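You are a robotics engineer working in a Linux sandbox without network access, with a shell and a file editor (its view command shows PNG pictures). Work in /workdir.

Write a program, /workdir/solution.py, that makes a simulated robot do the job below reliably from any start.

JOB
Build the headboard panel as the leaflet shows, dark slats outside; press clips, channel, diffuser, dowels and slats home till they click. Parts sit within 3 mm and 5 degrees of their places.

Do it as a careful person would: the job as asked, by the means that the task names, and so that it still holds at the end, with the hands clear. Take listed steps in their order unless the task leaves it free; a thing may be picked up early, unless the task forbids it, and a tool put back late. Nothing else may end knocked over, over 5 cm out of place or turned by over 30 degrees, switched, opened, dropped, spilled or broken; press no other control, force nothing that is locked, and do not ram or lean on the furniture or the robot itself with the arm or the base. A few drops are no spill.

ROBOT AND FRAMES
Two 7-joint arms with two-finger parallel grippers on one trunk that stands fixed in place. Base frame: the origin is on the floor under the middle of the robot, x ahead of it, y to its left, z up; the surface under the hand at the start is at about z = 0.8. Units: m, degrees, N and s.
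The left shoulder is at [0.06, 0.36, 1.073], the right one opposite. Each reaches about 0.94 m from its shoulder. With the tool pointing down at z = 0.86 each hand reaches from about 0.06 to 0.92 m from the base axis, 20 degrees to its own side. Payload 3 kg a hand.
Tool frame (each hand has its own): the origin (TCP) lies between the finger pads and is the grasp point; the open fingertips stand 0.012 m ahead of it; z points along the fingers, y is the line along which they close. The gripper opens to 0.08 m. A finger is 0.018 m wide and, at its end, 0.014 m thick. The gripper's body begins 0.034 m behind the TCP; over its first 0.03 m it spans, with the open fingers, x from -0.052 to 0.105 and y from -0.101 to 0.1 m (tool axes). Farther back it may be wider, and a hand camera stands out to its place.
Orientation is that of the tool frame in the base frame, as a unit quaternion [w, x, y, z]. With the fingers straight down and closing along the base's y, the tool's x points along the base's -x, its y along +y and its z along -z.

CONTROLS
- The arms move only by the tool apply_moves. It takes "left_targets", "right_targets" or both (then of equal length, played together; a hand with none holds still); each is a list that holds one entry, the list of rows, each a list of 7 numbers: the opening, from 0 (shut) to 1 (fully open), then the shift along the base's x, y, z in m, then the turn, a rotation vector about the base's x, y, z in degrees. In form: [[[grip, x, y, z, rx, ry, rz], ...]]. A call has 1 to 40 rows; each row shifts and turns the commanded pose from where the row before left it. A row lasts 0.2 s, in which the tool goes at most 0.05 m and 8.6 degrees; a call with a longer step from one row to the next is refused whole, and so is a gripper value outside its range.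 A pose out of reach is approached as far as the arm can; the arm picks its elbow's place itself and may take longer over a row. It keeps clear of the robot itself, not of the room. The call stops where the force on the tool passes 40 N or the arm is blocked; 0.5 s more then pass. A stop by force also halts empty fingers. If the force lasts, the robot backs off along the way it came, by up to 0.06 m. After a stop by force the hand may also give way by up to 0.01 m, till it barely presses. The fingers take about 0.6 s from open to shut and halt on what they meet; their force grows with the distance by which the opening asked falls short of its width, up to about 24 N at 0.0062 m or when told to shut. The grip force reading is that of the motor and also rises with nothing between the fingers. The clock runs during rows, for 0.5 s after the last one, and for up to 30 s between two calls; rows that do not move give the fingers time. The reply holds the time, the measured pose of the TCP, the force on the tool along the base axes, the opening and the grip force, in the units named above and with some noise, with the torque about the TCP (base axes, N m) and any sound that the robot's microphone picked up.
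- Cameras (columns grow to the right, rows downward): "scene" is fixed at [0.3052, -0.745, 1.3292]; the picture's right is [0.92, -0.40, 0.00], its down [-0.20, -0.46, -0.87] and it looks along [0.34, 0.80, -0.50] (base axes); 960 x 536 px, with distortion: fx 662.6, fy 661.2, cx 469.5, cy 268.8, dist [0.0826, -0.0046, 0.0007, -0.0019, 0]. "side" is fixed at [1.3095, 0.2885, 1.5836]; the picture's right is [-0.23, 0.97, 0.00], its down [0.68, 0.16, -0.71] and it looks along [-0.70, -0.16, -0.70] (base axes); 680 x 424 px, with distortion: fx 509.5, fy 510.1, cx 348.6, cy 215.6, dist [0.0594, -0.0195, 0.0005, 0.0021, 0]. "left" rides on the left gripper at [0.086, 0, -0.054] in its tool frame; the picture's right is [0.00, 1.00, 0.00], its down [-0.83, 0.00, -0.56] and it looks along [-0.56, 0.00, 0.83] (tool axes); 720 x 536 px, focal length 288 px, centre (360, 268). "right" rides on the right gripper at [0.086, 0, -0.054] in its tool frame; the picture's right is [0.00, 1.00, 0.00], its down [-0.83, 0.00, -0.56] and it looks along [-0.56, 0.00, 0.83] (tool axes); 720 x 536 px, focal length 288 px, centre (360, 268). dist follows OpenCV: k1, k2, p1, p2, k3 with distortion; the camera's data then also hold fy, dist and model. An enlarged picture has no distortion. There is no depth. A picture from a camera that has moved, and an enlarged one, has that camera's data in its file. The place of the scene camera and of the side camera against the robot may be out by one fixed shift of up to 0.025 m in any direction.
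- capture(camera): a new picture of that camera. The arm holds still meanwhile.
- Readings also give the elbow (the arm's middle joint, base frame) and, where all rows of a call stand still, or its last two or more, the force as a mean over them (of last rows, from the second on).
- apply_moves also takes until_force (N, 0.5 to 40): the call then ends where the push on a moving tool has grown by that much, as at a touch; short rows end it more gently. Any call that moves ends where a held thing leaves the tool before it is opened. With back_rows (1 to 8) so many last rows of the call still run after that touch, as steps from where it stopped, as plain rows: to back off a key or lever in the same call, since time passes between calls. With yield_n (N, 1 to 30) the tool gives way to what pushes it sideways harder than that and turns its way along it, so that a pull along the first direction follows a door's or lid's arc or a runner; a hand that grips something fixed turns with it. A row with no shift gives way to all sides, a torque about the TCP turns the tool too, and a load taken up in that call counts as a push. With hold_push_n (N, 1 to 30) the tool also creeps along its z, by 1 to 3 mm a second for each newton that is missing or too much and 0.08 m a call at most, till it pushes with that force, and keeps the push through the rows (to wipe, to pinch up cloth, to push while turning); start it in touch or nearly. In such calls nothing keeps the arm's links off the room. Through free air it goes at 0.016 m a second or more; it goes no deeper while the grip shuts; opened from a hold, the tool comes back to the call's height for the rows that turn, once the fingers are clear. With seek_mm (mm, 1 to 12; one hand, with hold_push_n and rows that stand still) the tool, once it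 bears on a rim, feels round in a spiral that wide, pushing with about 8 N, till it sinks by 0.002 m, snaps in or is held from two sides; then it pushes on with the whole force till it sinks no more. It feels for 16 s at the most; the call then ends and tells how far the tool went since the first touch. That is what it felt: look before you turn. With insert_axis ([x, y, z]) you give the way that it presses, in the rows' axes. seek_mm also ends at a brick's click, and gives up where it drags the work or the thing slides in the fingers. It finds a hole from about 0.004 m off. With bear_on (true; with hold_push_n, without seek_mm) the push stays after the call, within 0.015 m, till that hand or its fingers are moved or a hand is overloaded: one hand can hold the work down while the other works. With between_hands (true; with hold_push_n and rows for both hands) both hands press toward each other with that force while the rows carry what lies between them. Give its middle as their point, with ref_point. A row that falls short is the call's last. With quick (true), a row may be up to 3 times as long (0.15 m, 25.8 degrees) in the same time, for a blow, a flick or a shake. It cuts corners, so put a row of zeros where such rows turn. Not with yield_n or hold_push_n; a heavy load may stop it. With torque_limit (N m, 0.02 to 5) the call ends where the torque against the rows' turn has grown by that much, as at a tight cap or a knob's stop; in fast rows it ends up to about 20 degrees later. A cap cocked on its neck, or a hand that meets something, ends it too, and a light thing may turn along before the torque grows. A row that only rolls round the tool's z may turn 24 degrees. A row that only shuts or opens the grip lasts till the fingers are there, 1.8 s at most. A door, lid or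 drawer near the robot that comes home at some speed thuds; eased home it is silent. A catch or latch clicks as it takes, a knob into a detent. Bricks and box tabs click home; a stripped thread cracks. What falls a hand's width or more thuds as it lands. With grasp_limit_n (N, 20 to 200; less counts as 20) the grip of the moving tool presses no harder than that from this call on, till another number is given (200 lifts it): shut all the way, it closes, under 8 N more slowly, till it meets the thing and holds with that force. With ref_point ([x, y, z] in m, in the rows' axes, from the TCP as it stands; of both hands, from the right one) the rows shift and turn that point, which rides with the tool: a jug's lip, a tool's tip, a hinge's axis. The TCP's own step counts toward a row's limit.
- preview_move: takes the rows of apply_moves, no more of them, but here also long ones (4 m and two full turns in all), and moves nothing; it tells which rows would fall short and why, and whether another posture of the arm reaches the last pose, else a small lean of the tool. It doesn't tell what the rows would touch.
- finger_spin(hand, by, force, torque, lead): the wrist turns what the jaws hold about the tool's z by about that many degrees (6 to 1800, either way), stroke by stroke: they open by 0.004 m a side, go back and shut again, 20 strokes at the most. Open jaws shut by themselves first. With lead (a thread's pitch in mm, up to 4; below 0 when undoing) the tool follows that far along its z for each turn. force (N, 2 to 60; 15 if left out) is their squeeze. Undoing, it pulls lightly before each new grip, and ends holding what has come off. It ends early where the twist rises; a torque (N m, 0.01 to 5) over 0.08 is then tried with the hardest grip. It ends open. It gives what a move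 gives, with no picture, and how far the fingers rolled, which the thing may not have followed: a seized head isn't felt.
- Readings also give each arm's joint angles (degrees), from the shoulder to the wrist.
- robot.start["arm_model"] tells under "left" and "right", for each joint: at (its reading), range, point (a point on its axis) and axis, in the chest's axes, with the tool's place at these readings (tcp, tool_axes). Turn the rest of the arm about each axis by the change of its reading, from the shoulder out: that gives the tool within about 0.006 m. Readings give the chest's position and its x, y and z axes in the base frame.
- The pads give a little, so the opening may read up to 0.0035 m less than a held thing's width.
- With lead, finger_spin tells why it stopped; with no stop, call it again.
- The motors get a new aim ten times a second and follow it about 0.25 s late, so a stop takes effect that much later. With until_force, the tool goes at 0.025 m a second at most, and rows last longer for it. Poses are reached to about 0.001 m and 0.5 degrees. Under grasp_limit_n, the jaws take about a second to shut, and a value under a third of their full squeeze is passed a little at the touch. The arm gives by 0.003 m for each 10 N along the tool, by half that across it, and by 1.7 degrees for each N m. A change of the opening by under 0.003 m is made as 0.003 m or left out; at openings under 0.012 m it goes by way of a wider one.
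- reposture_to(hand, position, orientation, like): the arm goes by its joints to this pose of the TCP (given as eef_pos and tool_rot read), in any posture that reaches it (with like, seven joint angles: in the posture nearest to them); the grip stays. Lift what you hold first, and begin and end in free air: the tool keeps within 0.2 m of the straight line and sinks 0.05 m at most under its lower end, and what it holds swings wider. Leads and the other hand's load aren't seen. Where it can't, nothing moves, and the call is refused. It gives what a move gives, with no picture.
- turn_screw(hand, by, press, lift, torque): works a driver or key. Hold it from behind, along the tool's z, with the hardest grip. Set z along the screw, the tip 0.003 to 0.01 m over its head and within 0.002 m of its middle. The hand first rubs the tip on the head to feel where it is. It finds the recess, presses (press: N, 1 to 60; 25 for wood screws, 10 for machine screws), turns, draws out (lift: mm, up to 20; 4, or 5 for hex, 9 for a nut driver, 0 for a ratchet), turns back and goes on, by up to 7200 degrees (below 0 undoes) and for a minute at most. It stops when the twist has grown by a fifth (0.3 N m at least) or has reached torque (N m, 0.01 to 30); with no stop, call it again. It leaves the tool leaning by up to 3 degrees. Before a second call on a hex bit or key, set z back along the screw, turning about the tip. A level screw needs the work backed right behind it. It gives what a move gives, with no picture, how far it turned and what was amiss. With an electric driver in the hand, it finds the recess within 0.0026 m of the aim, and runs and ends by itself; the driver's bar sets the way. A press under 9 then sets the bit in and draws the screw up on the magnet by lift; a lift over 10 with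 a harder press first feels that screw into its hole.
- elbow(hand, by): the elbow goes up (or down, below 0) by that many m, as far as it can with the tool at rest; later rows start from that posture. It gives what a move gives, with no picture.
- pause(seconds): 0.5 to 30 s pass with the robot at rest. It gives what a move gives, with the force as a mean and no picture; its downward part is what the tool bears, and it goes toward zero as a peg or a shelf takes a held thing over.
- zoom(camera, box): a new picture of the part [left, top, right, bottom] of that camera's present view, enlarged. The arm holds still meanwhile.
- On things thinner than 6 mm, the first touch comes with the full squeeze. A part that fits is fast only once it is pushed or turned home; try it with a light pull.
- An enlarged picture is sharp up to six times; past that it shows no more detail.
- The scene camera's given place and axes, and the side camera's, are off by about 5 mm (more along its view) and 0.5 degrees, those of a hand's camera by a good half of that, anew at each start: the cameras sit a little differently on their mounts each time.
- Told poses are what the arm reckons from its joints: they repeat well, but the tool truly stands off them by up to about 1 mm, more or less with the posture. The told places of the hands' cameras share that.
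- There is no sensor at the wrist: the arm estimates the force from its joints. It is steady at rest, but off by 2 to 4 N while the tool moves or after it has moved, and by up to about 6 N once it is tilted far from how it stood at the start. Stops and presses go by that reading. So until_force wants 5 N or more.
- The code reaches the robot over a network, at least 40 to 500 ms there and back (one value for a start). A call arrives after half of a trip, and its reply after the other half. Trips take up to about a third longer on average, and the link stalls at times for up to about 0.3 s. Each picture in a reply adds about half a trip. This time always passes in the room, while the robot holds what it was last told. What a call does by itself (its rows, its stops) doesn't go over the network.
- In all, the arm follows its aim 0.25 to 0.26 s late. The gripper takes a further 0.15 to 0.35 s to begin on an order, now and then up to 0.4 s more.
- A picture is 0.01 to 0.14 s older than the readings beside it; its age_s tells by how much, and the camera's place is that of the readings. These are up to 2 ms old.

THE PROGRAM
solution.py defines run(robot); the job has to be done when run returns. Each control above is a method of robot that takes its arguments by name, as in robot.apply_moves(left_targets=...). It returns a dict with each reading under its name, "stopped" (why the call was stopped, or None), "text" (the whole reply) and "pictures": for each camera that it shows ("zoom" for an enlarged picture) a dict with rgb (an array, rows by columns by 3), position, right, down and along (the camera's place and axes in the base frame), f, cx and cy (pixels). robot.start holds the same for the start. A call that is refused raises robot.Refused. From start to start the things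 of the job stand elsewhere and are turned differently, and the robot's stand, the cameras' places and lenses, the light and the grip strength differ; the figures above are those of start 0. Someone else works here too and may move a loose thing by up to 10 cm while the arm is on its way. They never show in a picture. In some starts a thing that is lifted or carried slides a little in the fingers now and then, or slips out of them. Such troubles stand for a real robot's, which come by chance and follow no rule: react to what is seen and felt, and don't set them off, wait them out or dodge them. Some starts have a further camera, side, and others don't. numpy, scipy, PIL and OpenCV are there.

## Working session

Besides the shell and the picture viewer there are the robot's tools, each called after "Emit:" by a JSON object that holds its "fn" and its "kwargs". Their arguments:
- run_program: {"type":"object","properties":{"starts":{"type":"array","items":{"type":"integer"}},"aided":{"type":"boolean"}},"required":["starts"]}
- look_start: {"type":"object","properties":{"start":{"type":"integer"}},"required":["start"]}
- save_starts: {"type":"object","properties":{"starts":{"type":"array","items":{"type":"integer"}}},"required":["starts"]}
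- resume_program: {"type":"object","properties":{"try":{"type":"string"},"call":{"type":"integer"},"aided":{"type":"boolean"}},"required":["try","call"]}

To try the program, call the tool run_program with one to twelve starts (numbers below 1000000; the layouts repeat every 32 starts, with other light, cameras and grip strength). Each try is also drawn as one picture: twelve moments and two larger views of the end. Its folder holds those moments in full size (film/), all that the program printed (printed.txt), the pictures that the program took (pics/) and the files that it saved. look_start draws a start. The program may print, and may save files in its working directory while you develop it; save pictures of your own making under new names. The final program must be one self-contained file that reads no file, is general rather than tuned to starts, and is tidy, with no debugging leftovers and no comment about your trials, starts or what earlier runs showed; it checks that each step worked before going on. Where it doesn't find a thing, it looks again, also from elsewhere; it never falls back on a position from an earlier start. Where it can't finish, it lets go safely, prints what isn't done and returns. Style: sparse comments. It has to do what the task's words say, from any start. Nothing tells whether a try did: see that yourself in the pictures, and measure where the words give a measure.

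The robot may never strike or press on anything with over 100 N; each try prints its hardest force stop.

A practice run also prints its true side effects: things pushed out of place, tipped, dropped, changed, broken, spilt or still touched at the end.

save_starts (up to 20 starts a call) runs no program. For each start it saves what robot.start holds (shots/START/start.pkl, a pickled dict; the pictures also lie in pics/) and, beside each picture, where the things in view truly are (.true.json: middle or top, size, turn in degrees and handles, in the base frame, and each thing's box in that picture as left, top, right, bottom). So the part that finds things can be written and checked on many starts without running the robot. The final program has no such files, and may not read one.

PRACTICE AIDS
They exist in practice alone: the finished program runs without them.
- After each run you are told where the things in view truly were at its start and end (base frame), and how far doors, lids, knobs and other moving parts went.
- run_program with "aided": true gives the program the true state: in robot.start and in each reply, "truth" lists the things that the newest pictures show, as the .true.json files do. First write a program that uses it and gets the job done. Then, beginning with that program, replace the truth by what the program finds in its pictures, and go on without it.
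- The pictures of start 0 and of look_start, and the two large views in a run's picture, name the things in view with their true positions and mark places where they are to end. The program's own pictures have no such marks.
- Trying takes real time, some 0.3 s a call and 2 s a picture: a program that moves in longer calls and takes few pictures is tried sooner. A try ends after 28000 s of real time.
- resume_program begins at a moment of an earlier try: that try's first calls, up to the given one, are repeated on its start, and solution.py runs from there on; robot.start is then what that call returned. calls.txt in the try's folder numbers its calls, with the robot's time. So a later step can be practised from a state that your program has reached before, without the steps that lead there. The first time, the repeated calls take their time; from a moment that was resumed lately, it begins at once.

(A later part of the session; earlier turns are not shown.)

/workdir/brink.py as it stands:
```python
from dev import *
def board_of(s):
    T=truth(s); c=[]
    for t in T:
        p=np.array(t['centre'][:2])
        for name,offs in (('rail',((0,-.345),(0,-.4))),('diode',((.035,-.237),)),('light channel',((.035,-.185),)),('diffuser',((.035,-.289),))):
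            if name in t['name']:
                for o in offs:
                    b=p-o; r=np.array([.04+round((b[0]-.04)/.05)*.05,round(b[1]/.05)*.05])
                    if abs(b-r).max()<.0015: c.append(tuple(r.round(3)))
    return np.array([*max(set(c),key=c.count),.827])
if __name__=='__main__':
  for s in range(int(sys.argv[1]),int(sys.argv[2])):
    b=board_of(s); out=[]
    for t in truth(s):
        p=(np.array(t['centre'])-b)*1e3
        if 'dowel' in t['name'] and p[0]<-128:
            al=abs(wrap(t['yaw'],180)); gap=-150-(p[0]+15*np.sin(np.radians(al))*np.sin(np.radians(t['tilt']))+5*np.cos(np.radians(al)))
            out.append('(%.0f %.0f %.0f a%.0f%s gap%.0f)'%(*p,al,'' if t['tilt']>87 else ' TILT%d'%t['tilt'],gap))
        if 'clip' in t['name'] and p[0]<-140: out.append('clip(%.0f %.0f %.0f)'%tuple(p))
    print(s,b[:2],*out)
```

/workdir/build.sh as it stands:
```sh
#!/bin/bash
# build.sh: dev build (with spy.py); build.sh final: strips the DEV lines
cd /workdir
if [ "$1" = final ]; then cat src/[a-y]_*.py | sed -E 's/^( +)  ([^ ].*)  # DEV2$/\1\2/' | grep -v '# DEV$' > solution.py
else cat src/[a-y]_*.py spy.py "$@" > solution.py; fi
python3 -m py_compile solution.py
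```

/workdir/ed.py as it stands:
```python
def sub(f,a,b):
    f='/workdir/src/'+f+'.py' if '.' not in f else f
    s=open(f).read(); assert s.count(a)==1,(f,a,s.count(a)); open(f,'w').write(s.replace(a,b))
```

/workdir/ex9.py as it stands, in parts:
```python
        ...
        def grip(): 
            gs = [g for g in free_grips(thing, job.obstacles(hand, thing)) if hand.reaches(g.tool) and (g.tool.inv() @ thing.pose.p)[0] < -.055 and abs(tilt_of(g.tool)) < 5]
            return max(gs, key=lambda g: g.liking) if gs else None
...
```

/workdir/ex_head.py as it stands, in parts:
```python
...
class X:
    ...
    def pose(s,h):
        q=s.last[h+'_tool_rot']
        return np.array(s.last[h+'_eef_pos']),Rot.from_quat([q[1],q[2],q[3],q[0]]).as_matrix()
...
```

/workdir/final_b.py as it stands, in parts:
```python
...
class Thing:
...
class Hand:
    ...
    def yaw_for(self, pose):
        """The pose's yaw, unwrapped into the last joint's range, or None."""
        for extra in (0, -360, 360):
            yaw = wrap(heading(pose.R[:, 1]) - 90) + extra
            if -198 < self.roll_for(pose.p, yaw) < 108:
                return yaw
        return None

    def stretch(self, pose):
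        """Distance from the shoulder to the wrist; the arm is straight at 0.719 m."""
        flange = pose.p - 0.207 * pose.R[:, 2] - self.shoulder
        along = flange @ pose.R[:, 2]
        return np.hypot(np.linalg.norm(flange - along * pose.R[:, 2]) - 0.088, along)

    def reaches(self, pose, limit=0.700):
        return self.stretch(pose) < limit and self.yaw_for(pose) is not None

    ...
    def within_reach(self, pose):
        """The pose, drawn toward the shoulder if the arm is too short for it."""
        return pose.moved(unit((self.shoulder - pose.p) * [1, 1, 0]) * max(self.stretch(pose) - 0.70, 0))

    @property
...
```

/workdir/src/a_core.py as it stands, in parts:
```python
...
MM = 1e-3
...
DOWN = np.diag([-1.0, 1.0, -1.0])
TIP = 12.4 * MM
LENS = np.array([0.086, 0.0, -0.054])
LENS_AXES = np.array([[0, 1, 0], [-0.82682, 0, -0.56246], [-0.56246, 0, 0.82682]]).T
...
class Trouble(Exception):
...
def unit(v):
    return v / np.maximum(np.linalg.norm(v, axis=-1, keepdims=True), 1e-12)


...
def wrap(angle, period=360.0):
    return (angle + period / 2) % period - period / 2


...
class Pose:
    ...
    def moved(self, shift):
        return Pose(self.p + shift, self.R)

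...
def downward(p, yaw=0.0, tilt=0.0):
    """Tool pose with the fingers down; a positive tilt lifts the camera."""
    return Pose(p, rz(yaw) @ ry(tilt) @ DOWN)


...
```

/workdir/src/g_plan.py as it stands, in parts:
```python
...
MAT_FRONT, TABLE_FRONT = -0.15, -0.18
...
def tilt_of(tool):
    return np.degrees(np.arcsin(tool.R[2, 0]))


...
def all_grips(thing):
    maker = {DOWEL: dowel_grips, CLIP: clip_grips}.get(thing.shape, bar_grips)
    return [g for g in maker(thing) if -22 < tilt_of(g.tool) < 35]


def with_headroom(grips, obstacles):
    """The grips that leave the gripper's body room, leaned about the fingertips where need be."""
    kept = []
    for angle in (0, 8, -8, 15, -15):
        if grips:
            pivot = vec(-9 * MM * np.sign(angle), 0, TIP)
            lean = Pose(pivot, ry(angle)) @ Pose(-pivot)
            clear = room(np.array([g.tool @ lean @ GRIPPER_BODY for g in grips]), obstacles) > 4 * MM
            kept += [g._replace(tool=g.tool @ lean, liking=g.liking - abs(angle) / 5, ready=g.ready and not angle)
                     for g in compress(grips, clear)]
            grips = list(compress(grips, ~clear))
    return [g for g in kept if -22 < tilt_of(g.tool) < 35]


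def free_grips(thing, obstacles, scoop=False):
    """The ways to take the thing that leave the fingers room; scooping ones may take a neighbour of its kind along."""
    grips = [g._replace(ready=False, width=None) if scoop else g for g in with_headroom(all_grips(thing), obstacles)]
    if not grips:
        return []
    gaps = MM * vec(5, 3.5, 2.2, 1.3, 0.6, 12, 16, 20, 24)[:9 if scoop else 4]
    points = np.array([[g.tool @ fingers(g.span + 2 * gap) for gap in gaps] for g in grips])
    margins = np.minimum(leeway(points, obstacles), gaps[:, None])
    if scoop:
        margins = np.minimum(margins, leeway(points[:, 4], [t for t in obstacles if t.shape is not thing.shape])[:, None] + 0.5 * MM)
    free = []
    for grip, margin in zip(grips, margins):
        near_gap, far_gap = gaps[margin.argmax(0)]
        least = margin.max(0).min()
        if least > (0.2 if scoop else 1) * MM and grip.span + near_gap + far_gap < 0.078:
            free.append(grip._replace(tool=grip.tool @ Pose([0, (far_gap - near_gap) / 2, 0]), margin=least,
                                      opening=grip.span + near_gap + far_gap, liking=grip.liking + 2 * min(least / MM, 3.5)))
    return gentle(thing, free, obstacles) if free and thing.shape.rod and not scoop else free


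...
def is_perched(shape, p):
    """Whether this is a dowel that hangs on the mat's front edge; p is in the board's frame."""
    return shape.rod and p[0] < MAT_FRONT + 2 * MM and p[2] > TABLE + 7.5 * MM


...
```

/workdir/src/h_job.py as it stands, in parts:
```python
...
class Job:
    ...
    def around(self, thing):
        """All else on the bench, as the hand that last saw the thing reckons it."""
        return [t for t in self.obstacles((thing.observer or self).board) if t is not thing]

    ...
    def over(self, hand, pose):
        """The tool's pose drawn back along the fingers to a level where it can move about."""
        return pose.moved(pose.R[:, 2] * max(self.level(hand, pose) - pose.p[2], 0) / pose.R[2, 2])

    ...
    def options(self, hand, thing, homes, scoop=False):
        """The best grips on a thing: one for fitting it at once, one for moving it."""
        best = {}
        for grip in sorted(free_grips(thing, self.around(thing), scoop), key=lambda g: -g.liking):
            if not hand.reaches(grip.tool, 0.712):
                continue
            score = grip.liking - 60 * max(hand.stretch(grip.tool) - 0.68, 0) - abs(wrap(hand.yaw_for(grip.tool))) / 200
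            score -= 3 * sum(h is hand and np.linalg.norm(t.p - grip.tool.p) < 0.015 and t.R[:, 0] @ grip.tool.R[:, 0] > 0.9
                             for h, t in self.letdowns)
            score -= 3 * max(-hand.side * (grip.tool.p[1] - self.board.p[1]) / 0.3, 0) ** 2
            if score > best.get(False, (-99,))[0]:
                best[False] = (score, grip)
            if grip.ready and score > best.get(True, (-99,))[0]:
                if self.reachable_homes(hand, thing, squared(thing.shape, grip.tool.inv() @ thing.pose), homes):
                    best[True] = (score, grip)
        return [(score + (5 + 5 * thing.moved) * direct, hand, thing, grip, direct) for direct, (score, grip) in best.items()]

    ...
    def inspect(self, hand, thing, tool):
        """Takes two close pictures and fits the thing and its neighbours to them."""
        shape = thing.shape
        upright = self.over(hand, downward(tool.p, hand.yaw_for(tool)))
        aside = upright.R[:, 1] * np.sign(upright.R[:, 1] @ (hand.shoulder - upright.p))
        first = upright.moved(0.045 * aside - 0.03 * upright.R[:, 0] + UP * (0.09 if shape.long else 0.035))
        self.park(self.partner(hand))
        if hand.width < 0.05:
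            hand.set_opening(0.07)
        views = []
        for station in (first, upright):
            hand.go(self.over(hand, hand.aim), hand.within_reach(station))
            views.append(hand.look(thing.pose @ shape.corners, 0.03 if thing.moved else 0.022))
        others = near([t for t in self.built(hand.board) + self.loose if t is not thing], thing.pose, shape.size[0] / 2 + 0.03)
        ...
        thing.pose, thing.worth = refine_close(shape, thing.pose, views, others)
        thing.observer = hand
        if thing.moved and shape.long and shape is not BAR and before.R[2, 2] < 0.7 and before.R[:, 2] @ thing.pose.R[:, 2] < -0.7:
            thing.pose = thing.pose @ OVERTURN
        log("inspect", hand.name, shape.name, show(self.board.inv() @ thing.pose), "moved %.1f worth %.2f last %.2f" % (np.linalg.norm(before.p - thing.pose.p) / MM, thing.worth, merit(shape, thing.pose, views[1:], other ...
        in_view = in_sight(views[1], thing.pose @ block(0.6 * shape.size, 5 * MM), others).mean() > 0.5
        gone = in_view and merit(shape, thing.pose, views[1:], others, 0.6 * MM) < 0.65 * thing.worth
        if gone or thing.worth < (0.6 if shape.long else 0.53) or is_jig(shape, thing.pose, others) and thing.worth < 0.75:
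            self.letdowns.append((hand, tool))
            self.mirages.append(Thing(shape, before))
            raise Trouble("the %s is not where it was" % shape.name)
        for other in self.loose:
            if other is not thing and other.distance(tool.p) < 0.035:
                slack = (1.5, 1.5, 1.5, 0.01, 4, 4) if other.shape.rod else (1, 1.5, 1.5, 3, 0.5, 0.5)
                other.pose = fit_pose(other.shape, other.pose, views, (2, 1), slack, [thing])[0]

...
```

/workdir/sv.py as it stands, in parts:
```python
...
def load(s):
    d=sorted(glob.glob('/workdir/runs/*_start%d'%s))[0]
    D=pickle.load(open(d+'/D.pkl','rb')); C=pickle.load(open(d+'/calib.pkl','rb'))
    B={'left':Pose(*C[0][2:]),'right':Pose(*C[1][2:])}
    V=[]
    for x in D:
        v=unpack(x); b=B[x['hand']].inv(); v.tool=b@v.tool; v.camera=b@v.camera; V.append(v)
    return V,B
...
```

```bash
cd /workdir; cat kin.py | head -60; python3 - <<'EOF'
import pickle
s=pickle.load(open('/workdir/shots/2/start.pkl','rb'))
import pprint; pprint.pprint(s['arm_model']['left'],width=200,compact=True)
EOF
```

```text
from dev import *
S=pickle.load(open('shots/2/start.pkl','rb'))
class Chain:
    def __init__(s,n):
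        m=S['arm_model'][n]; c=vec(*S['chest position']); s.at=vec(*m['at']); s.lim=np.array(m['range']); s.pts=np.array(m['point'])+c; s.ax=unit(np.array(m['axis'])); s.tool=Pose(m['tcp']+c,np.array(m['tool_axes']).T)
    def fk(s,q):
        P=Pose([0,0,0]); pts=[];ax=[]
        for p,a,d in zip(s.pts,s.ax,q-s.at):
            pts.append(P@p); ax.append(P.R@a); R=turn(a*d); P=P@Pose(p-R@p,R)
        T=P@s.tool; ax=np.array(ax); s.last=np.array(pts); return T,np.c_[np.cross(ax,T.p-np.array(pts)),ax].T
    def ik(s,g,like):
        like=vec(*like); q=like.copy()
        for _ in range(150):
            T,J=s.fk(q); e=np.r_[g.p-T.p,np.radians(rotvec(g.R@T.R.T))]; Ji=J.T@np.linalg.inv(J@J.T+1e-5*np.eye(6))
            q=q+np.clip(np.degrees(Ji@e)*.5+.2*(np.eye(7)-Ji@J)@(like-q),-10,10)
        return q,np.linalg.norm(e),np.linalg.svd(J)[1][-1]
if __name__=='__main__':
    C=Chain('right')
    for p in ((.56,-.1),(.56,0),(.56,.1),(.62,-.1),(.62,.1),(.69,.1)):
        g=downward([p[0],p[1]-.06,.98],90,-45); az=heading(g.p-C.pts[0])
        d=downward([p[0],p[1]-.06,.98],0); qd=C.ik(d,[az,15,0,120,0,45,az])[0]
        print(p,'down',np.round(qd))
        for like in ([az,15,0,120,70,50,-110],[az+15,20,-20,120,75,55,-110],[az-30,35,40,125,0,10,-60]):
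            q,e,sv=C.ik(g,like); print('   ',np.round(q),'%.4f sv %.3f'%(e,sv),'elbow',C.last[3])
        q=C.ik(g,[az,15,0,120,70,50,-110])[0]
        print('    path',[np.round((C.fk(qd+(q-qd)*t)[0].p-d.p)*1e3).tolist() for t in (.25,.5,.75)])
{'at': [2.73, -12.67, 5.82, 131.01, 1.46, 61.66, 7.68],
 'axis': [[0.0, 0.0, -1.0], [0.0476, 0.9989, 0.0], [0.2191, -0.0104, -0.9756], [0.1462, 0.989, 0.0223], [-0.8717, 0.1182, 0.4755], [0.1343, 0.9909, -0.0002], [0.0008, 0.0, 1.0]],
 'point': [[0.06, 0.36, 0.0], [0.06, 0.36, 0.0], [-0.0092, 0.3633, 0.3083], [0.0703, 0.3511, 0.3263], [0.4437, 0.2984, 0.2163], [0.4437, 0.2984, 0.2163], [0.5308, 0.2866, 0.1092]],
 'range': [[-164.0, 164.0], [-99.0, 99.0], [-164.0, 164.0], [6.0, 174.0], [-164.0, 164.0], [-33.0, 179.0], [-209.0, 119.0]],
 'slides': [False, False, False, False, False, False, False],
 'tcp': [0.5307, 0.2866, 0.0092],
 'tool_axes': [[-1.0, 0.0005, 0.0008], [0.0005, 1.0, 0.0], [-0.0008, 0.0, -1.0]]}
```

```bash
cd /workdir; cat > e1.py <<'EOF'
from ed import sub
sub('c_hand','''the arm is straight at 0.719 m."""''','''the arm is straight at 0.719 m and folded up at about 0.2 m."""''')
sub('c_hand','''        return self.stretch(pose) < limit and''','''        return FOLDED < self.stretch(pose) < limit and''')
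sub('c_hand','''        """The pose, drawn toward the shoulder if the arm is too short for it."""
        return pose.moved(unit((self.shoulder - pose.p) * [1, 1, 0]) * max(self.stretch(pose) - 0.70, 0))
''','''        """The pose, shifted if it is too far from the shoulder or too near it."""
        stretch = self.stretch(pose)
        return pose.moved(unit((self.shoulder - pose.p) * [1, 1, 0]) * (stretch - np.clip(stretch, FOLDED + 0.02, 0.70)))
''')
sub('a_core','''TIP = 12.4 * MM
''','''TIP, FOLDED = 12.4 * MM, 0.2
''')
sub('g_plan','''def with_headroom(grips, obstacles):
    """The grips that leave the gripper's body room, leaned about the fingertips where need be."""''','''def with_headroom(hand, grips, obstacles):
    """The grips that leave the gripper's body and the arm room, leaned about the fingertips where need be."""''')
sub('g_plan','''obstacles) > 4 * MM
            kept +=''','''obstacles) > 4 * MM
            clear &= [hand.stretch(g.tool @ lean) > FOLDED for g in grips]
            kept +=''')
sub('g_plan','''    return [g for g in kept if -22 < tilt_of(g.tool) < 35]


def free_grips(thing, obstacles, scoop=False):''','''    return [g for g in kept if -22 < tilt_of(g.tool) < 35 and hand.reaches(g.tool, 0.712)]


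def free_grips(hand, thing, obstacles, scoop=False):''')
sub('g_plan','''with_headroom(all_grips(thing), obstacles)''','''with_headroom(hand, all_grips(thing), obstacles)''')
sub('h_job','''free_grips(thing, self.around(thing), scoop), key=lambda g: -g.liking):
            if not hand.reaches(grip.tool, 0.712):
                continue
            score = grip.liking - 60 * max(hand.stretch(grip.tool) - 0.68, 0) - abs(wrap(hand.yaw_for(grip.tool))) / 200
''','''free_grips(hand, thing, self.around(thing), scoop), key=lambda g: -g.liking):
            strain = max(abs(hand.stretch(grip.tool) - 0.455) - 0.225, 0)
            score = grip.liking - 60 * strain - abs(wrap(hand.yaw_for(grip.tool))) / 200
''')
sub('h_job','''        shape = thing.shape
        upright = self.over(hand, downward(tool.p, hand.yaw_for(tool)))
''','''        shape = thing.shape
        self.letdowns.append((hand, tool))
        upright = self.over(hand, downward(tool.p, hand.yaw_for(tool)))
''')
sub('h_job','''            self.letdowns.append((hand, tool))
            self.mirages.append(Thing(shape, before))
            raise Trouble("the %s is not where it was" % shape.name)
''','''            self.mirages.append(Thing(shape, before))
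            raise Trouble("the %s is not where it was" % shape.name)
        self.letdowns.pop()
''')
sub('g_plan','''p[0] < MAT_FRONT + 2 * MM and''','''p[0] < MAT_FRONT + 2 * MM and''')
EOF
python3 e1.py; ./build.sh edge.py; grep -n "free_grips\|with_headroom" src/*.py *.py | grep -v "^sol\|^final"; time python3 tb.py 11 7 8
```

```text
src/g_plan.py:148:def with_headroom(hand, grips, obstacles):
src/g_plan.py:163:def free_grips(hand, thing, obstacles, scoop=False):
src/g_plan.py:165:    grips = [g._replace(ready=False, width=None) if scoop else g for g in with_headroom(hand, all_grips(thing), obstacles)]
src/h_job.py:100:        for grip in sorted(free_grips(hand, thing, self.around(thing), scoop), key=lambda g: -g.liking):
e1.py:13:sub('g_plan','''def with_headroom(grips, obstacles):
e1.py:14:    """The grips that leave the gripper's body room, leaned about the fingertips where need be."""''','''def with_headroom(hand, grips, obstacles):
e1.py:23:def free_grips(thing, obstacles, scoop=False):''','''    return [g for g in kept if -22 < tilt_of(g.tool) < 35 and hand.reaches(g.tool, 0.712)]
e1.py:26:def free_grips(hand, thing, obstacles, scoop=False):''')
e1.py:27:sub('g_plan','''with_headroom(all_grips(thing), obstacles)''','''with_headroom(hand, all_grips(thing), obstacles)''')
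e1.py:28:sub('h_job','''free_grips(thing, self.around(thing), scoop), key=lambda g: -g.liking):
e1.py:32:''','''free_grips(hand, thing, self.around(thing), scoop), key=lambda g: -g.liking):
ex8.py:39:            gs = [g for g in free_grips(thing, job.obstacles(hand, thing)) if hand.reaches(g.tool) and (g.tool.inv() @ thing.pose.p)[0] < -.055 and abs(tilt_of(g.tool)) < 5]
ex9.py:39:            gs = [g for g in free_grips(thing, job.obstacles(hand, thing)) if hand.reaches(g.tool) and (g.tool.inv() @ thing.pose.p)[0] < -.055 and abs(tilt_of(g.tool)) < 5]
== 11
   [-148.  426.  -13.] a46 l crs direct off -10.0/0.0 sw 0 depth 3.5 margin 4.0 tilt 0 score 10.6
   [-177.  176.  -22.] a24 r crs direct off -12.0/0.0 sw 15 depth 3.5 margin 4.0 tilt 0 score 9.1
== 7
   [-155.  -21.  -15.] a24 l crs move off -23.6/-0.0 sw 0 depth 6.4 margin 4.3 tilt 0 score 5.9
== 8
   [-170.  232.  -22.] a65 l crs direct off -14.0/0.0 sw 0 depth 3.5 margin 3.6 tilt -1 score 11.7
   [-158.   65.  -22.] a11 l len move off -1.4/-8.2 sw -10 depth 2.4 margin 4.0 tilt -8 score 2.1
   [-174.  271.  -22.] a65 l crs move off -12.0/-2.0 sw 0 depth 3.5 margin 3.6 tilt -1 score 6.9 SCOOP
   [-166.  257.  -22.] a61 l crs direct off -12.0/0.0 sw 0 depth 3.5 margin 4.0 tilt 0 score 11.9
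real	0m37.491s
user	0m34.834s
sys	0m2.388s
```

```bash
cd /workdir; cat > e1.py <<'EOF'
from ed import sub
sub('h_job','''            strain = max(abs(hand.stretch(grip.tool) - 0.455) - 0.225, 0)
            score = grip.liking - 60 * strain - abs''','''            stretch = hand.stretch(grip.tool)
            score = grip.liking - 60 * max(stretch - 0.68, 0.23 - stretch, 0) - abs''')
sub('g_plan','''            if offset + abs(swivel) / 4 <= 18.5:''','''            if offset + abs(swivel) / 4 + 10 * (1 - share) * abs(axis[2]) < 19:''')
EOF
python3 e1.py; ./build.sh edge.py
```

```text
(no output)
```

Emit:
{"fn": "run_program", "kwargs": {"starts": [107,167]}}

```text
start 107: the program ran to its end; ended at 413 s after 162 calls; force stops 0; side effects: none; picture: runs/041_start107/film.png
truly, at the start (base frame, m): oak edge rail middle [0.49, -0.295, 0.82], turned 0.0 degrees; oak edge rail middle [0.49, -0.35, 0.82], turned 0.0 degrees; yellow diode bar middle [0.525, -0.187, 0.813], turned -90.0 degrees; steel channel clip middle [0.402, -0.147, 0.817], turned 166.0 degrees; steel channel clip middle [0.398, -0.246, 0.817], turned 42.0 degrees; aluminium light channel middle [0.525, -0.135, 0.816], turned -90.0 degrees; opal diffuser middle [0.525, -0.239, 0.815], turned -90.0 degrees; slat dowel middle [0.345, 0.533, 0.805], turned -50.0 degrees; slat dowel middle [0.404, 0.536, 0.805], turned -134.0 degrees; slat dowel middle [0.349, 0.399, 0.814], turned -21.0 degrees; slat dowel middle [0.342, 0.476, 0.814], turned -46.0 degrees; slat dowel middle [0.313, 0.226, 0.805], turned -24.0 degrees; slat dowel middle [0.352, 0.24, 0.814], turned -25.0 degrees; slat dowel middle [0.345, 0.011, 0.814], turned -14.0 degrees; slat dowel middle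 [0.412, 0.198, 0.814], turned -53.0 degrees; pale oak slat middle [0.56, 0.471, 0.818], turned -116.0 degrees
truly, at the end (base frame, m): oak edge rail middle [0.49, -0.295, 0.82], turned 0.0 degrees; oak edge rail middle [0.49, -0.35, 0.82], turned 0.0 degrees; yellow diode bar middle [0.525, -0.187, 0.813], turned -90.0 degrees; steel channel clip middle [0.402, -0.147, 0.817], turned 166.0 degrees; steel channel clip middle [0.398, -0.246, 0.817], turned 42.0 degrees; aluminium light channel middle [0.525, -0.135, 0.816], turned -90.0 degrees; opal diffuser middle [0.525, -0.239, 0.815], turned -90.0 degrees; slat dowel middle [0.345, 0.533, 0.805], turned -50.0 degrees; slat dowel middle [0.404, 0.536, 0.805], turned -134.0 degrees; slat dowel middle [0.476, 0.441, 0.814], turned -10.0 degrees; slat dowel middle [0.43, 0.44, 0.814], turned 0.0 degrees; slat dowel middle [0.445, 0.14, 0.832], turned -90.0 degrees; slat dowel middle [0.512, 0.138, 0.832], turned -19.0 degrees; slat dowel middle [0.399, 0.021, 0.832], turned 0.0 degrees; slat dowel middle [0.412, 0.198, 0.814], turned -53.0 degrees; pale oak slat middle [0.56, 0.471, 0.818], turned -116.0 degrees
left at edge 0 dowels 8

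start 167: the program ran to its end; ended at 184 s after 92 calls; force stops 0; side effects: none; picture: runs/041_start167/film.png
truly, at the start (base frame, m): oak edge rail middle [0.527, -0.387, 0.82], turned -3.0 degrees; oak edge rail middle [0.49, -0.45, 0.82], turned 0.0 degrees; yellow diode bar middle [0.525, -0.287, 0.813], turned -90.0 degrees; steel channel clip middle [0.402, -0.253, 0.817], turned -64.0 degrees; steel channel clip middle [0.353, -0.315, 0.817], turned 62.0 degrees; aluminium light channel middle [0.622, -0.229, 0.816], turned 87.0 degrees; opal diffuser middle [0.525, -0.339, 0.815], turned -90.0 degrees; slat dowel middle [0.44, 0.426, 0.805], turned 157.0 degrees; slat dowel middle [0.521, 0.372, 0.814], turned -73.0 degrees; slat dowel middle [0.609, 0.373, 0.814], turned 52.0 degrees; slat dowel middle [0.349, 0.434, 0.805], turned 170.0 degrees; slat dowel middle [0.335, -0.071, 0.812], turned -156.0 degrees; slat dowel middle [0.419, 0.101, 0.814], turned -10.0 degrees; slat dowel middle [0.404, 0.18, 0.814], turned 43.0 degrees; slat dowel middle [0.409, 0.234, 0.814], turned 17.0 degrees; pale oak slat middle [0.525, 0.335, 0.818], turned -90.0 degrees
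truly, at the end (base frame, m): oak edge rail middle [0.527, -0.387, 0.82], turned -3.0 degrees; oak edge rail middle [0.49, -0.45, 0.82], turned 0.0 degrees; yellow diode bar middle [0.525, -0.287, 0.813], turned -90.0 degrees; steel channel clip middle [0.402, -0.253, 0.817], turned -64.0 degrees; steel channel clip middle [0.353, -0.315, 0.817], turned 62.0 degrees; aluminium light channel middle [0.622, -0.229, 0.816], turned 87.0 degrees; opal diffuser middle [0.525, -0.339, 0.815], turned -90.0 degrees; slat dowel middle [0.44, 0.426, 0.805], turned 157.0 degrees; slat dowel middle [0.521, 0.372, 0.814], turned -73.0 degrees; slat dowel middle [0.609, 0.373, 0.814], turned 52.0 degrees; slat dowel middle [0.349, 0.434, 0.805], turned 170.0 degrees; slat dowel middle [0.443, -0.217, 0.814], turned 90.0 degrees; slat dowel middle [0.419, 0.101, 0.814], turned -10.0 degrees; slat dowel middle [0.404, 0.18, 0.814], turned 43.0 degrees; slat dowel middle [0.409, 0.234, 0.814], turned 17.0 degrees; pale oak slat middle [0.525, 0.335, 0.818], turned -90.0 degrees
left at edge 0 dowels 8
```

```bash
cd /workdir; ./build.sh; rm -rf src_042; cp -r src src_042; grep -E "plan|TROUBLE" runs/041_start107/log.txt | cut -c1-150; du -sh runs; df -h /workdir | tail -1
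```

```text
  95 plan right dowel move score 11.6 margin 3.5 opening 18.5 [-148.2  -51.    -3.8] yaw 75.8 rv [0. 0.]
 112 plan right dowel move score 10.8 margin 4.0 opening 20.0 [-182.5  164.4  -12.8] yaw 65.8 rv [-0. -0.]
 132 plan left dowel move score 2.0 margin 3.7 opening 40.9 [-148.   349.7   -4.1] yaw -11.7 rv [ 0. -0.]
 149 plan left dowel move score -0.8 margin 3.9 opening 41.9 [-144.4  190.4   -4.1] yaw -5.8 rv [-0.  0.]
6.0G	runs
/dev/vda        252G  7.6G   74G  10% /
```

Emit:
{"fn": "run_program", "kwargs": {"starts": [24,25,26,27,28,29,30,31]}}

```text
start 24: the program ran to its end; ended at 1842 s after 958 calls; force stops 0; side effects: none; picture: runs/042_start24/film.png
truly, at the start (base frame, m): oak edge rail middle [0.538, -0.285, 0.82], turned 177.0 degrees; oak edge rail middle [0.59, -0.35, 0.82], turned 0.0 degrees; yellow diode bar middle [0.637, -0.184, 0.813], turned 101.0 degrees; steel channel clip middle [0.431, -0.127, 0.813], turned 33.0 degrees; steel channel clip middle [0.423, -0.201, 0.808], turned -78.0 degrees; aluminium light channel middle [0.625, -0.135, 0.816], turned -90.0 degrees; opal diffuser middle [0.625, -0.239, 0.815], turned -90.0 degrees; slat dowel middle [0.555, 0.476, 0.814], turned -15.0 degrees; slat dowel middle [0.712, 0.478, 0.814], turned -8.0 degrees; slat dowel middle [0.623, 0.487, 0.805], turned 100.0 degrees; slat dowel middle [0.502, 0.476, 0.814], turned -133.0 degrees; slat dowel middle [0.443, 0.083, 0.814], turned 44.0 degrees; slat dowel middle [0.511, 0.204, 0.814], turned -112.0 degrees; slat dowel middle [0.43, 0.125, 0.805], turned 175.0 degrees; slat dowel middle [0.447, 0.275, 0.814], turned 131.0 degrees; pale oak slat middle [0.625, 0.435, 0.818], turned -90.0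 degrees
truly, at the end (base frame, m): oak edge rail middle [0.483, 0.051, 0.838], turned -90.0 degrees; oak edge rail middle [0.699, 0.051, 0.838], turned 90.0 degrees; yellow diode bar middle [0.59, 0.051, 0.837], turned 90.0 degrees; steel channel clip middle [0.646, 0.05, 0.835], turned 90.0 degrees; steel channel clip middle [0.536, 0.051, 0.835], turned -90.0 degrees; aluminium light channel middle [0.591, 0.05, 0.839], turned -90.0 degrees; opal diffuser middle [0.591, 0.05, 0.85], turned -90.0 degrees; slat dowel middle [0.531, 0.103, 0.831], turned -14.0 degrees; slat dowel middle [0.531, -0.001, 0.83], turned 16.0 degrees; slat dowel middle [0.651, 0.102, 0.83], turned -42.0 degrees; slat dowel middle [0.651, -0.054, 0.83], turned 15.0 degrees; slat dowel middle [0.531, 0.154, 0.83], turned -14.0 degrees; slat dowel middle [0.651, -0.002, 0.83], turned -15.0 degrees; slat dowel middle [0.651, 0.154, 0.83], turned -45.0 degrees; slat dowel middle [0.531, -0.053, 0.83], turned -12.0 degrees; pale oak slat middle [0.591, 0.102, 0.836], turned -90.0 degrees
Setback: the dowel is not where it was.
The panel is assembled.

start 25: the program crashed; ended at 1000 s after 509 calls; force stops 0; side effects: none; picture: runs/042_start25/film.png
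truly, at the start (base frame, m): oak edge rail middle [0.64, -0.395, 0.82], turned 0.0 degrees; oak edge rail middle [0.64, -0.45, 0.82], turned 0.0 degrees; yellow diode bar middle [0.675, -0.287, 0.813], turned -90.0 degrees; steel channel clip middle [0.508, -0.214, 0.817], turned 106.0 degrees; steel channel clip middle [0.55, -0.29, 0.817], turned 26.0 degrees; aluminium light channel middle [0.675, -0.235, 0.816], turned -90.0 degrees; opal diffuser middle [0.675, -0.339, 0.815], turned -90.0 degrees; slat dowel middle [0.492, 0.346, 0.814], turned 50.0 degrees; slat dowel middle [0.584, 0.4, 0.805], turned 30.0 degrees; slat dowel middle [0.497, 0.254, 0.814], turned 108.0 degrees; slat dowel middle [0.472, 0.374, 0.805], turned -138.0 degrees; slat dowel middle [0.463, 0.216, 0.805], turned -4.0 degrees; slat dowel middle [0.472, -0.1, 0.805], turned 131.0 degrees; slat dowel middle [0.553, 0.176, 0.814], turned 51.0 degrees; slat dowel middle [0.554, 0.143, 0.814], turned 35.0 degrees; pale oak slat middle [0.706, 0.367, 0.818], turned -72.0 degrees
truly, at the end (base frame, m): oak edge rail middle [0.531, -0.05, 0.838], turned 90.0 degrees; oak edge rail middle [0.748, -0.049, 0.838], turned 90.0 degrees; yellow diode bar middle [0.64, -0.05, 0.837], turned -90.0 degrees; steel channel clip middle [0.585, -0.049, 0.835], turned 90.0 degrees; steel channel clip middle [0.695, -0.049, 0.835], turned 90.0 degrees; aluminium light channel middle [0.64, -0.049, 0.839], turned -90.0 degrees; opal diffuser middle [0.64, -0.049, 0.85], turned -90.0 degrees; slat dowel middle [0.492, 0.346, 0.814], turned 50.0 degrees; slat dowel middle [0.58, -0.153, 0.83], turned -108.0 degrees; slat dowel middle [0.7, -0.153, 0.831], turned -15.0 degrees; slat dowel middle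 [0.58, -0.101, 0.83], turned 134.0 degrees; slat dowel middle [0.463, 0.216, 0.805], turned -4.0 degrees; slat dowel middle [0.472, -0.1, 0.805], turned 131.0 degrees; slat dowel middle [0.553, 0.176, 0.814], turned 51.0 degrees; slat dowel middle [0.554, 0.143, 0.814], turned 35.0 degrees; pale oak slat middle [0.706, 0.367, 0.818], turned -72.0 degrees
Setback: the left arm was stopped: stopped in row 3 (left hand): the held thing left the tool; the commanded pose is now the measured one.
Traceback (most recent call last):
  File "solution.py", line 1979, in run
    job.complete(shape, list(homes))  # DEV2
    ~~~~~~~~~~~~^^^^^^^^^^^^^^^^^^^^
  File "solution.py", line 1938, in complete
    self.advance(shape, homes)
    ~~~~~~~~~~~~^^^^^^^^^^^^^^
  File "solution.py", line 2028, in advance
    return _advance(job, shape, homes)
  File "solution.py", line 1873, in advance
    plan = self.choose([thing], homes, [hand])
  File "solution.py", line 1402, in choose
    plans = [plan for thing in things for hand in hands or self.hands for plan in self.options(hand, thing, homes, scoop)]
                                                                                  ~~~~~~~~~~~~^^^^^^^^^^^^^^^^^^^^^^^^^^^
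  File "solution.py", line 1388, in options
    score = grip.liking - 60 * max(stretch - 0.68, 0.23 - stretch, 0) - abs(wrap(hand.yaw_for(grip.tool))) / 200
                                                                            ~~~~^^^^^^^^^^^^^^^^^^^^^^^^^
  File "solution.py", line 57, in wrap
    return (angle + period / 2) % period - period / 2
            ~~~~~~^~~~~~~~~~~~
TypeError: unsupported operand type(s) for +: 'NoneType' and 'float'

start 26: the program ran to its end; ended at 1831 s after 982 calls; force stops 0; side effects: none; picture: runs/042_start26/film.png
truly, at the start (base frame, m): oak edge rail middle [0.64, -0.345, 0.82], turned 0.0 degrees; oak edge rail middle [0.64, -0.4, 0.82], turned 0.0 degrees; yellow diode bar middle [0.675, -0.237, 0.813], turned -90.0 degrees; steel channel clip middle [0.548, -0.184, 0.817], turned 41.0 degrees; steel channel clip middle [0.502, -0.238, 0.817], turned 161.0 degrees; aluminium light channel middle [0.675, -0.185, 0.816], turned -90.0 degrees; opal diffuser middle [0.695, -0.295, 0.815], turned 80.0 degrees; slat dowel middle [0.553, 0.314, 0.814], turned -31.0 degrees; slat dowel middle [0.471, 0.382, 0.805], turned 13.0 degrees; slat dowel middle [0.546, 0.36, 0.814], turned -3.0 degrees; slat dowel middle [0.525, 0.462, 0.805], turned -46.0 degrees; slat dowel middle [0.495, 0.167, 0.814], turned -52.0 degrees; slat dowel middle [0.56, 0.243, 0.814], turned -81.0 degrees; slat dowel middle [0.505, 0.199, 0.814], turned -10.0 degrees; slat dowel middle [0.552, 0.187, 0.814], turned -35.0 degrees; pale oak slat middle [0.691, 0.424, 0.818], turned 120.0 degrees
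truly, at the end (base frame, m): oak edge rail middle [0.749, 0.001, 0.838], turned 90.0 degrees; oak edge rail middle [0.533, 0.001, 0.838], turned 90.0 degrees; yellow diode bar middle [0.64, 0.001, 0.837], turned -90.0 degrees; steel channel clip middle [0.586, 0.001, 0.835], turned -90.0 degrees; steel channel clip middle [0.696, 0.001, 0.835], turned 90.0 degrees; aluminium light channel middle [0.641, 0.001, 0.839], turned -90.0 degrees; opal diffuser middle [0.641, 0.001, 0.85], turned 90.0 degrees; slat dowel middle [0.701, -0.052, 0.83], turned 15.0 degrees; slat dowel middle [0.581, 0.105, 0.83], turned -165.0 degrees; slat dowel middle [0.701, 0.052, 0.83], turned -15.0 degrees; slat dowel middle [0.581, -0.051, 0.83], turned 1.0 degrees; slat dowel middle [0.581, -0.103, 0.83], turned 15.0 degrees; slat dowel middle [0.581, 0.053, 0.83], turned 12.0 degrees; slat dowel middle [0.701, -0.103, 0.83], turned 23.0 degrees; slat dowel middle [0.701, 0.104, 0.83], turned 15.0 degrees; pale oak slat middle [0.641, 0.053, 0.836], turned 90.0 degrees
Setback: the right arm was stopped: stopped in row 4 (right hand): the held thing left the tool; the commanded pose is now the measured one.
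The panel is assembled.

start 27: the program ran to its end; ended at 1807 s after 952 calls; force stops 0; side effects: none; picture: runs/042_start27/film.png
truly, at the start (base frame, m): oak edge rail middle [0.587, -0.223, 0.82], turned -180.0 degrees; oak edge rail middle [0.576, -0.294, 0.82], turned 175.0 degrees; yellow diode bar middle [0.575, -0.137, 0.813], turned -90.0 degrees; steel channel clip middle [0.425, -0.09, 0.817], turned -90.0 degrees; steel channel clip middle [0.392, -0.117, 0.817], turned -70.0 degrees; aluminium light channel middle [0.575, -0.085, 0.816], turned -90.0 degrees; opal diffuser middle [0.575, -0.189, 0.815], turned -90.0 degrees; slat dowel middle [0.638, 0.46, 0.814], turned 7.0 degrees; slat dowel middle [0.463, 0.537, 0.805], turned 96.0 degrees; slat dowel middle [0.431, 0.589, 0.805], turned -146.0 degrees; slat dowel middle [0.4, 0.472, 0.814], turned -33.0 degrees; slat dowel middle [0.369, 0.217, 0.805], turned 36.0 degrees; slat dowel middle [0.38, 0.382, 0.81], turned 149.0 degrees; slat dowel middle [0.371, 0.333, 0.805], turned 117.0 degrees; slat dowel middle [0.464, 0.296, 0.814], turned 71.0 degrees; pale oak slat middle [0.588, 0.571, 0.815], turned 153.0 degrees
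truly, at the end (base frame, m): oak edge rail middle [0.434, 0.101, 0.838], turned -90.0 degrees; oak edge rail middle [0.648, 0.1, 0.838], turned -90.0 degrees; yellow diode bar middle [0.541, 0.101, 0.837], turned -90.0 degrees; steel channel clip middle [0.596, 0.1, 0.835], turned -90.0 degrees; steel channel clip middle [0.486, 0.1, 0.835], turned -90.0 degrees; aluminium light channel middle [0.541, 0.1, 0.839], turned -90.0 degrees; opal diffuser middle [0.541, 0.1, 0.85], turned -90.0 degrees; slat dowel middle [0.481, 0.152, 0.83], turned -15.0 degrees; slat dowel middle [0.601, 0.152, 0.83], turned 41.0 degrees; slat dowel middle [0.481, 0.048, 0.83], turned 25.0 degrees; slat dowel middle [0.601, 0.204, 0.83], turned 12.0 degrees; slat dowel middle [0.601, 0.048, 0.83], turned -47.0 degrees; slat dowel middle [0.481, -0.004, 0.83], turned -1.0 degrees; slat dowel middle [0.481, 0.204, 0.83], turned -135.0 degrees; slat dowel middle [0.601, -0.004, 0.83], turned -13.0 degrees; pale oak slat middle [0.541, 0.152, 0.836], turned 90.0 degrees
Setback: something is in the way of the fingers at the dowel.
The panel is assembled.

start 28: the program ran to its end; ended at 1730 s after 909 calls; force stops 0; side effects: none; picture: runs/042_start28/film.png
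truly, at the start (base frame, m): oak edge rail middle [0.49, -0.245, 0.82], turned 0.0 degrees; oak edge rail middle [0.49, -0.3, 0.82], turned 0.0 degrees; yellow diode bar middle [0.525, -0.137, 0.813], turned -90.0 degrees; steel channel clip middle [0.36, -0.061, 0.817], turned -146.0 degrees; steel channel clip middle [0.398, -0.162, 0.817], turned 154.0 degrees; aluminium light channel middle [0.525, -0.085, 0.816], turned -90.0 degrees; opal diffuser middle [0.525, -0.189, 0.815], turned -90.0 degrees; slat dowel middle [0.429, 0.426, 0.814], turned 23.0 degrees; slat dowel middle [0.328, 0.501, 0.805], turned 178.0 degrees; slat dowel middle [0.379, 0.577, 0.805], turned -18.0 degrees; slat dowel middle [0.45, 0.398, 0.814], turned -26.0 degrees; slat dowel middle [0.324, 0.449, 0.805], turned 129.0 degrees; slat dowel middle [0.412, 0.246, 0.814], turned -50.0 degrees; slat dowel middle [0.347, 0.343, 0.814], turned -20.0 degrees; slat dowel middle [0.401, 0.282, 0.814], turned -35.0 degrees; pale oak slat middle [0.563, 0.557, 0.815], turned -72.0 degrees
truly, at the end (base frame, m): oak edge rail middle [0.383, 0.102, 0.838], turned 90.0 degrees; oak edge rail middle [0.598, 0.101, 0.838], turned 90.0 degrees; yellow diode bar middle [0.491, 0.101, 0.837], turned -90.0 degrees; steel channel clip middle [0.436, 0.101, 0.835], turned -90.0 degrees; steel channel clip middle [0.546, 0.101, 0.835], turned 90.0 degrees; aluminium light channel middle [0.491, 0.101, 0.839], turned -90.0 degrees; opal diffuser middle [0.491, 0.101, 0.85], turned -90.0 degrees; slat dowel middle [0.431, -0.003, 0.83], turned -15.0 degrees; slat dowel middle [0.551, -0.003, 0.83], turned -131.0 degrees; slat dowel middle [0.431, 0.049, 0.83], turned 0.0 degrees; slat dowel middle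 [0.431, 0.205, 0.83], turned 15.0 degrees; slat dowel middle [0.551, 0.049, 0.83], turned -75.0 degrees; slat dowel middle [0.431, 0.153, 0.83], turned -15.0 degrees; slat dowel middle [0.551, 0.153, 0.83], turned -15.0 degrees; slat dowel middle [0.551, 0.205, 0.83], turned 15.0 degrees; pale oak slat middle [0.491, 0.153, 0.836], turned -90.0 degrees
The panel is assembled.

start 29: the program ran to its end; ended at 2114 s after 1078 calls; force stops 0; side effects: none; picture: runs/042_start29/film.png
truly, at the start (base frame, m): oak edge rail middle [0.712, -0.288, 0.82], turned 2.0 degrees; oak edge rail middle [0.69, -0.35, 0.82], turned 0.0 degrees; yellow diode bar middle [0.725, -0.187, 0.813], turned -90.0 degrees; steel channel clip middle [0.565, -0.099, 0.817], turned 167.0 degrees; steel channel clip middle [0.549, -0.253, 0.817], turned -56.0 degrees; aluminium light channel middle [0.725, -0.135, 0.816], turned -90.0 degrees; opal diffuser middle [0.725, -0.239, 0.815], turned -90.0 degrees; slat dowel middle [0.792, 0.491, 0.81], turned 29.0 degrees; slat dowel middle [0.723, 0.522, 0.805], turned 14.0 degrees; slat dowel middle [0.703, 0.341, 0.814], turned 81.0 degrees; slat dowel middle [0.546, 0.357, 0.814], turned 2.0 degrees; slat dowel middle [0.547, 0.158, 0.814], turned 5.0 degrees; slat dowel middle [0.544, 0.261, 0.814], turned 116.0 degrees; slat dowel middle [0.535, 0.305, 0.811], turned 156.0 degrees; slat dowel middle [0.547, 0.101, 0.814], turned 97.0 degrees; pale oak slat middle [0.642, 0.497, 0.817], turned -160.0 degrees
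truly, at the end (base frame, m): oak edge rail middle [0.798, 0.052, 0.838], turned 90.0 degrees; oak edge rail middle [0.583, 0.052, 0.838], turned 90.0 degrees; yellow diode bar middle [0.691, 0.051, 0.837], turned -90.0 degrees; steel channel clip middle [0.746, 0.051, 0.835], turned 90.0 degrees; steel channel clip middle [0.636, 0.051, 0.835], turned -90.0 degrees; aluminium light channel middle [0.691, 0.051, 0.839], turned -90.0 degrees; opal diffuser middle [0.691, 0.051, 0.85], turned -90.0 degrees; slat dowel middle [0.631, -0.001, 0.83], turned -48.0 degrees; slat dowel middle [0.631, -0.053, 0.83], turned -1.0 degrees; slat dowel middle [0.631, 0.103, 0.83], turned -15.0 degrees; slat dowel middle [0.631, 0.155, 0.831], turned -15.0 degrees; slat dowel middle [0.751, 0.155, 0.831], turned 14.0 degrees; slat dowel middle [0.751, 0.103, 0.83], turned -15.0 degrees; slat dowel middle [0.751, -0.053, 0.83], turned 18.0 degrees; slat dowel middle [0.751, -0.001, 0.831], turned -15.0 degrees; pale oak slat middle [0.691, 0.103, 0.836], turned -90.0 degrees
Setback: the dowel is not where it was.
Setback: the dowel is not where it was.
Setback: the dowel is not where it was.
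Setback: the dowel is not where it was.
The panel is assembled.

start 30: the program ran to its end; ended at 2051 s after 1045 calls; force stops 0; side effects: none; picture: runs/042_start30/film.png
truly, at the start (base frame, m): oak edge rail middle [0.64, -0.295, 0.82], turned 0.0 degrees; oak edge rail middle [0.64, -0.35, 0.82], turned 0.0 degrees; yellow diode bar middle [0.675, -0.187, 0.813], turned -90.0 degrees; steel channel clip middle [0.491, -0.14, 0.817], turned -166.0 degrees; steel channel clip middle [0.474, -0.192, 0.808], turned 85.0 degrees; aluminium light channel middle [0.675, -0.135, 0.816], turned -90.0 degrees; opal diffuser middle [0.626, -0.258, 0.815], turned 90.0 degrees; slat dowel middle [0.505, 0.34, 0.814], turned -10.0 degrees; slat dowel middle [0.551, 0.379, 0.814], turned -32.0 degrees; slat dowel middle [0.492, 0.379, 0.814], turned 72.0 degrees; slat dowel middle [0.48, 0.425, 0.805], turned -165.0 degrees; slat dowel middle [0.465, 0.31, 0.805], turned -142.0 degrees; slat dowel middle [0.483, 0.272, 0.811], turned -125.0 degrees; slat dowel middle [0.559, 0.302, 0.814], turned 51.0 degrees; slat dowel middle [0.497, 0.246, 0.814], turned -115.0 degrees; pale oak slat middle [0.615, 0.539, 0.809], turned 97.0 degrees
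truly, at the end (base frame, m): oak edge rail middle [0.749, 0.051, 0.838], turned 90.0 degrees; oak edge rail middle [0.534, 0.051, 0.838], turned 90.0 degrees; yellow diode bar middle [0.641, 0.05, 0.837], turned -90.0 degrees; steel channel clip middle [0.696, 0.051, 0.835], turned -90.0 degrees; steel channel clip middle [0.586, 0.051, 0.835], turned 90.0 degrees; aluminium light channel middle [0.641, 0.051, 0.839], turned -90.0 degrees; opal diffuser middle [0.641, 0.051, 0.85], turned 90.0 degrees; slat dowel middle [0.701, -0.053, 0.83], turned -14.0 degrees; slat dowel middle [0.701, 0.155, 0.83], turned 15.0 degrees; slat dowel middle [0.581, 0.103, 0.83], turned -15.0 degrees; slat dowel middle [0.701, -0.001, 0.831], turned 105.0 degrees; slat dowel middle [0.581, 0.155, 0.83], turned 135.0 degrees; slat dowel middle [0.581, -0.001, 0.831], turned -76.0 degrees; slat dowel middle [0.701, 0.103, 0.83], turned -11.0 degrees; slat dowel middle [0.581, -0.053, 0.83], turned -6.0 degrees; pale oak slat middle [0.641, -0.001, 0.836], turned 90.0 degrees
Setback: the rail has slipped out.
Setback: the left arm was stopped: stopped in row 4 (left hand): the held thing left the tool; the commanded pose is now the measured one.
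The panel is assembled.

start 31: the program crashed; ended at 964 s after 478 calls; force stops 0; side effects: none; picture: runs/042_start31/film.png
truly, at the start (base frame, m): oak edge rail middle [0.59, -0.345, 0.82], turned 0.0 degrees; oak edge rail middle [0.59, -0.4, 0.82], turned 0.0 degrees; yellow diode bar middle [0.625, -0.237, 0.813], turned -90.0 degrees; steel channel clip middle [0.424, -0.198, 0.811], turned -175.0 degrees; steel channel clip middle [0.421, -0.229, 0.808], turned -97.0 degrees; aluminium light channel middle [0.625, -0.185, 0.816], turned -90.0 degrees; opal diffuser middle [0.625, -0.289, 0.815], turned -90.0 degrees; slat dowel middle [0.45, 0.422, 0.814], turned -55.0 degrees; slat dowel middle [0.506, 0.316, 0.814], turned 32.0 degrees; slat dowel middle [0.464, 0.488, 0.805], turned 35.0 degrees; slat dowel middle [0.43, 0.396, 0.805], turned -164.0 degrees; slat dowel middle [0.431, 0.128, 0.81], turned -144.0 degrees; slat dowel middle [0.432, 0.191, 0.811], turned -176.0 degrees; slat dowel middle [0.475, 0.195, 0.824], turned -90.0 degrees; slat dowel middle [0.501, 0.238, 0.814], turned -28.0 degrees; pale oak slat middle [0.572, 0.409, 0.818], turned 62.0 degrees
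truly, at the end (base frame, m): oak edge rail middle [0.698, 0.0, 0.838], turned 90.0 degrees; oak edge rail middle [0.482, 0.001, 0.838], turned 90.0 degrees; yellow diode bar middle [0.59, 0.001, 0.837], turned -90.0 degrees; steel channel clip middle [0.535, 0.0, 0.835], turned 90.0 degrees; steel channel clip middle [0.645, 0.0, 0.835], turned -90.0 degrees; aluminium light channel middle [0.59, 0.0, 0.839], turned -90.0 degrees; opal diffuser middle [0.59, 0.0, 0.85], turned -90.0 degrees; slat dowel middle [0.45, 0.422, 0.814], turned -57.0 degrees; slat dowel middle [0.506, 0.316, 0.814], turned 32.0 degrees; slat dowel middle [0.464, 0.488, 0.805], turned 35.0 degrees; slat dowel middle [0.43, 0.396, 0.805], turned -164.0 degrees; slat dowel middle [0.5, 0.188, 0.814], turned -12.0 degrees; slat dowel middle [0.529, 0.379, 0.814], turned 91.0 degrees; slat dowel middle [0.475, 0.195, 0.824], turned -90.0 degrees; slat dowel middle [0.501, 0.239, 0.814], turned -28.0 degrees; pale oak slat middle [0.572, 0.409, 0.818], turned 62.0 degrees
Setback: the left arm was stopped: stopped in row 6 (left hand): the held thing left the tool; the commanded pose is now the measured one.
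Setback: the right arm was stopped: stopped in row 4 (right hand): the held thing left the tool; the commanded pose is now the measured one.
Traceback (most recent call last):
  File "solution.py", line 1979, in run
    job.complete(shape, list(homes))  # DEV2
    ~~~~~~~~~~~~^^^^^^^^^^^^^^^^^^^^
  File "solution.py", line 1938, in complete
    self.advance(shape, homes)
    ~~~~~~~~~~~~^^^^^^^^^^^^^^
  File "solution.py", line 2028, in advance
    return _advance(job, shape, homes)
  File "solution.py", line 1864, in advance
    plan = self.choose(things, homes)
  File "solution.py", line 1402, in choose
    plans = [plan for thing in things for hand in hands or self.hands for plan in self.options(hand, thing, homes, scoop)]
                                                                                  ~~~~~~~~~~~~^^^^^^^^^^^^^^^^^^^^^^^^^^^
  File "solution.py", line 1388, in options
    score = grip.liking - 60 * max(stretch - 0.68, 0.23 - stretch, 0) - abs(wrap(hand.yaw_for(grip.tool))) / 200
                                                                            ~~~~^^^^^^^^^^^^^^^^^^^^^^^^^
  File "solution.py", line 57, in wrap
    return (angle + period / 2) % period - period / 2
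            ~~~~~~^~~~~~~~~~~~
TypeError: unsupported operand type(s) for +: 'NoneType' and 'float'
```

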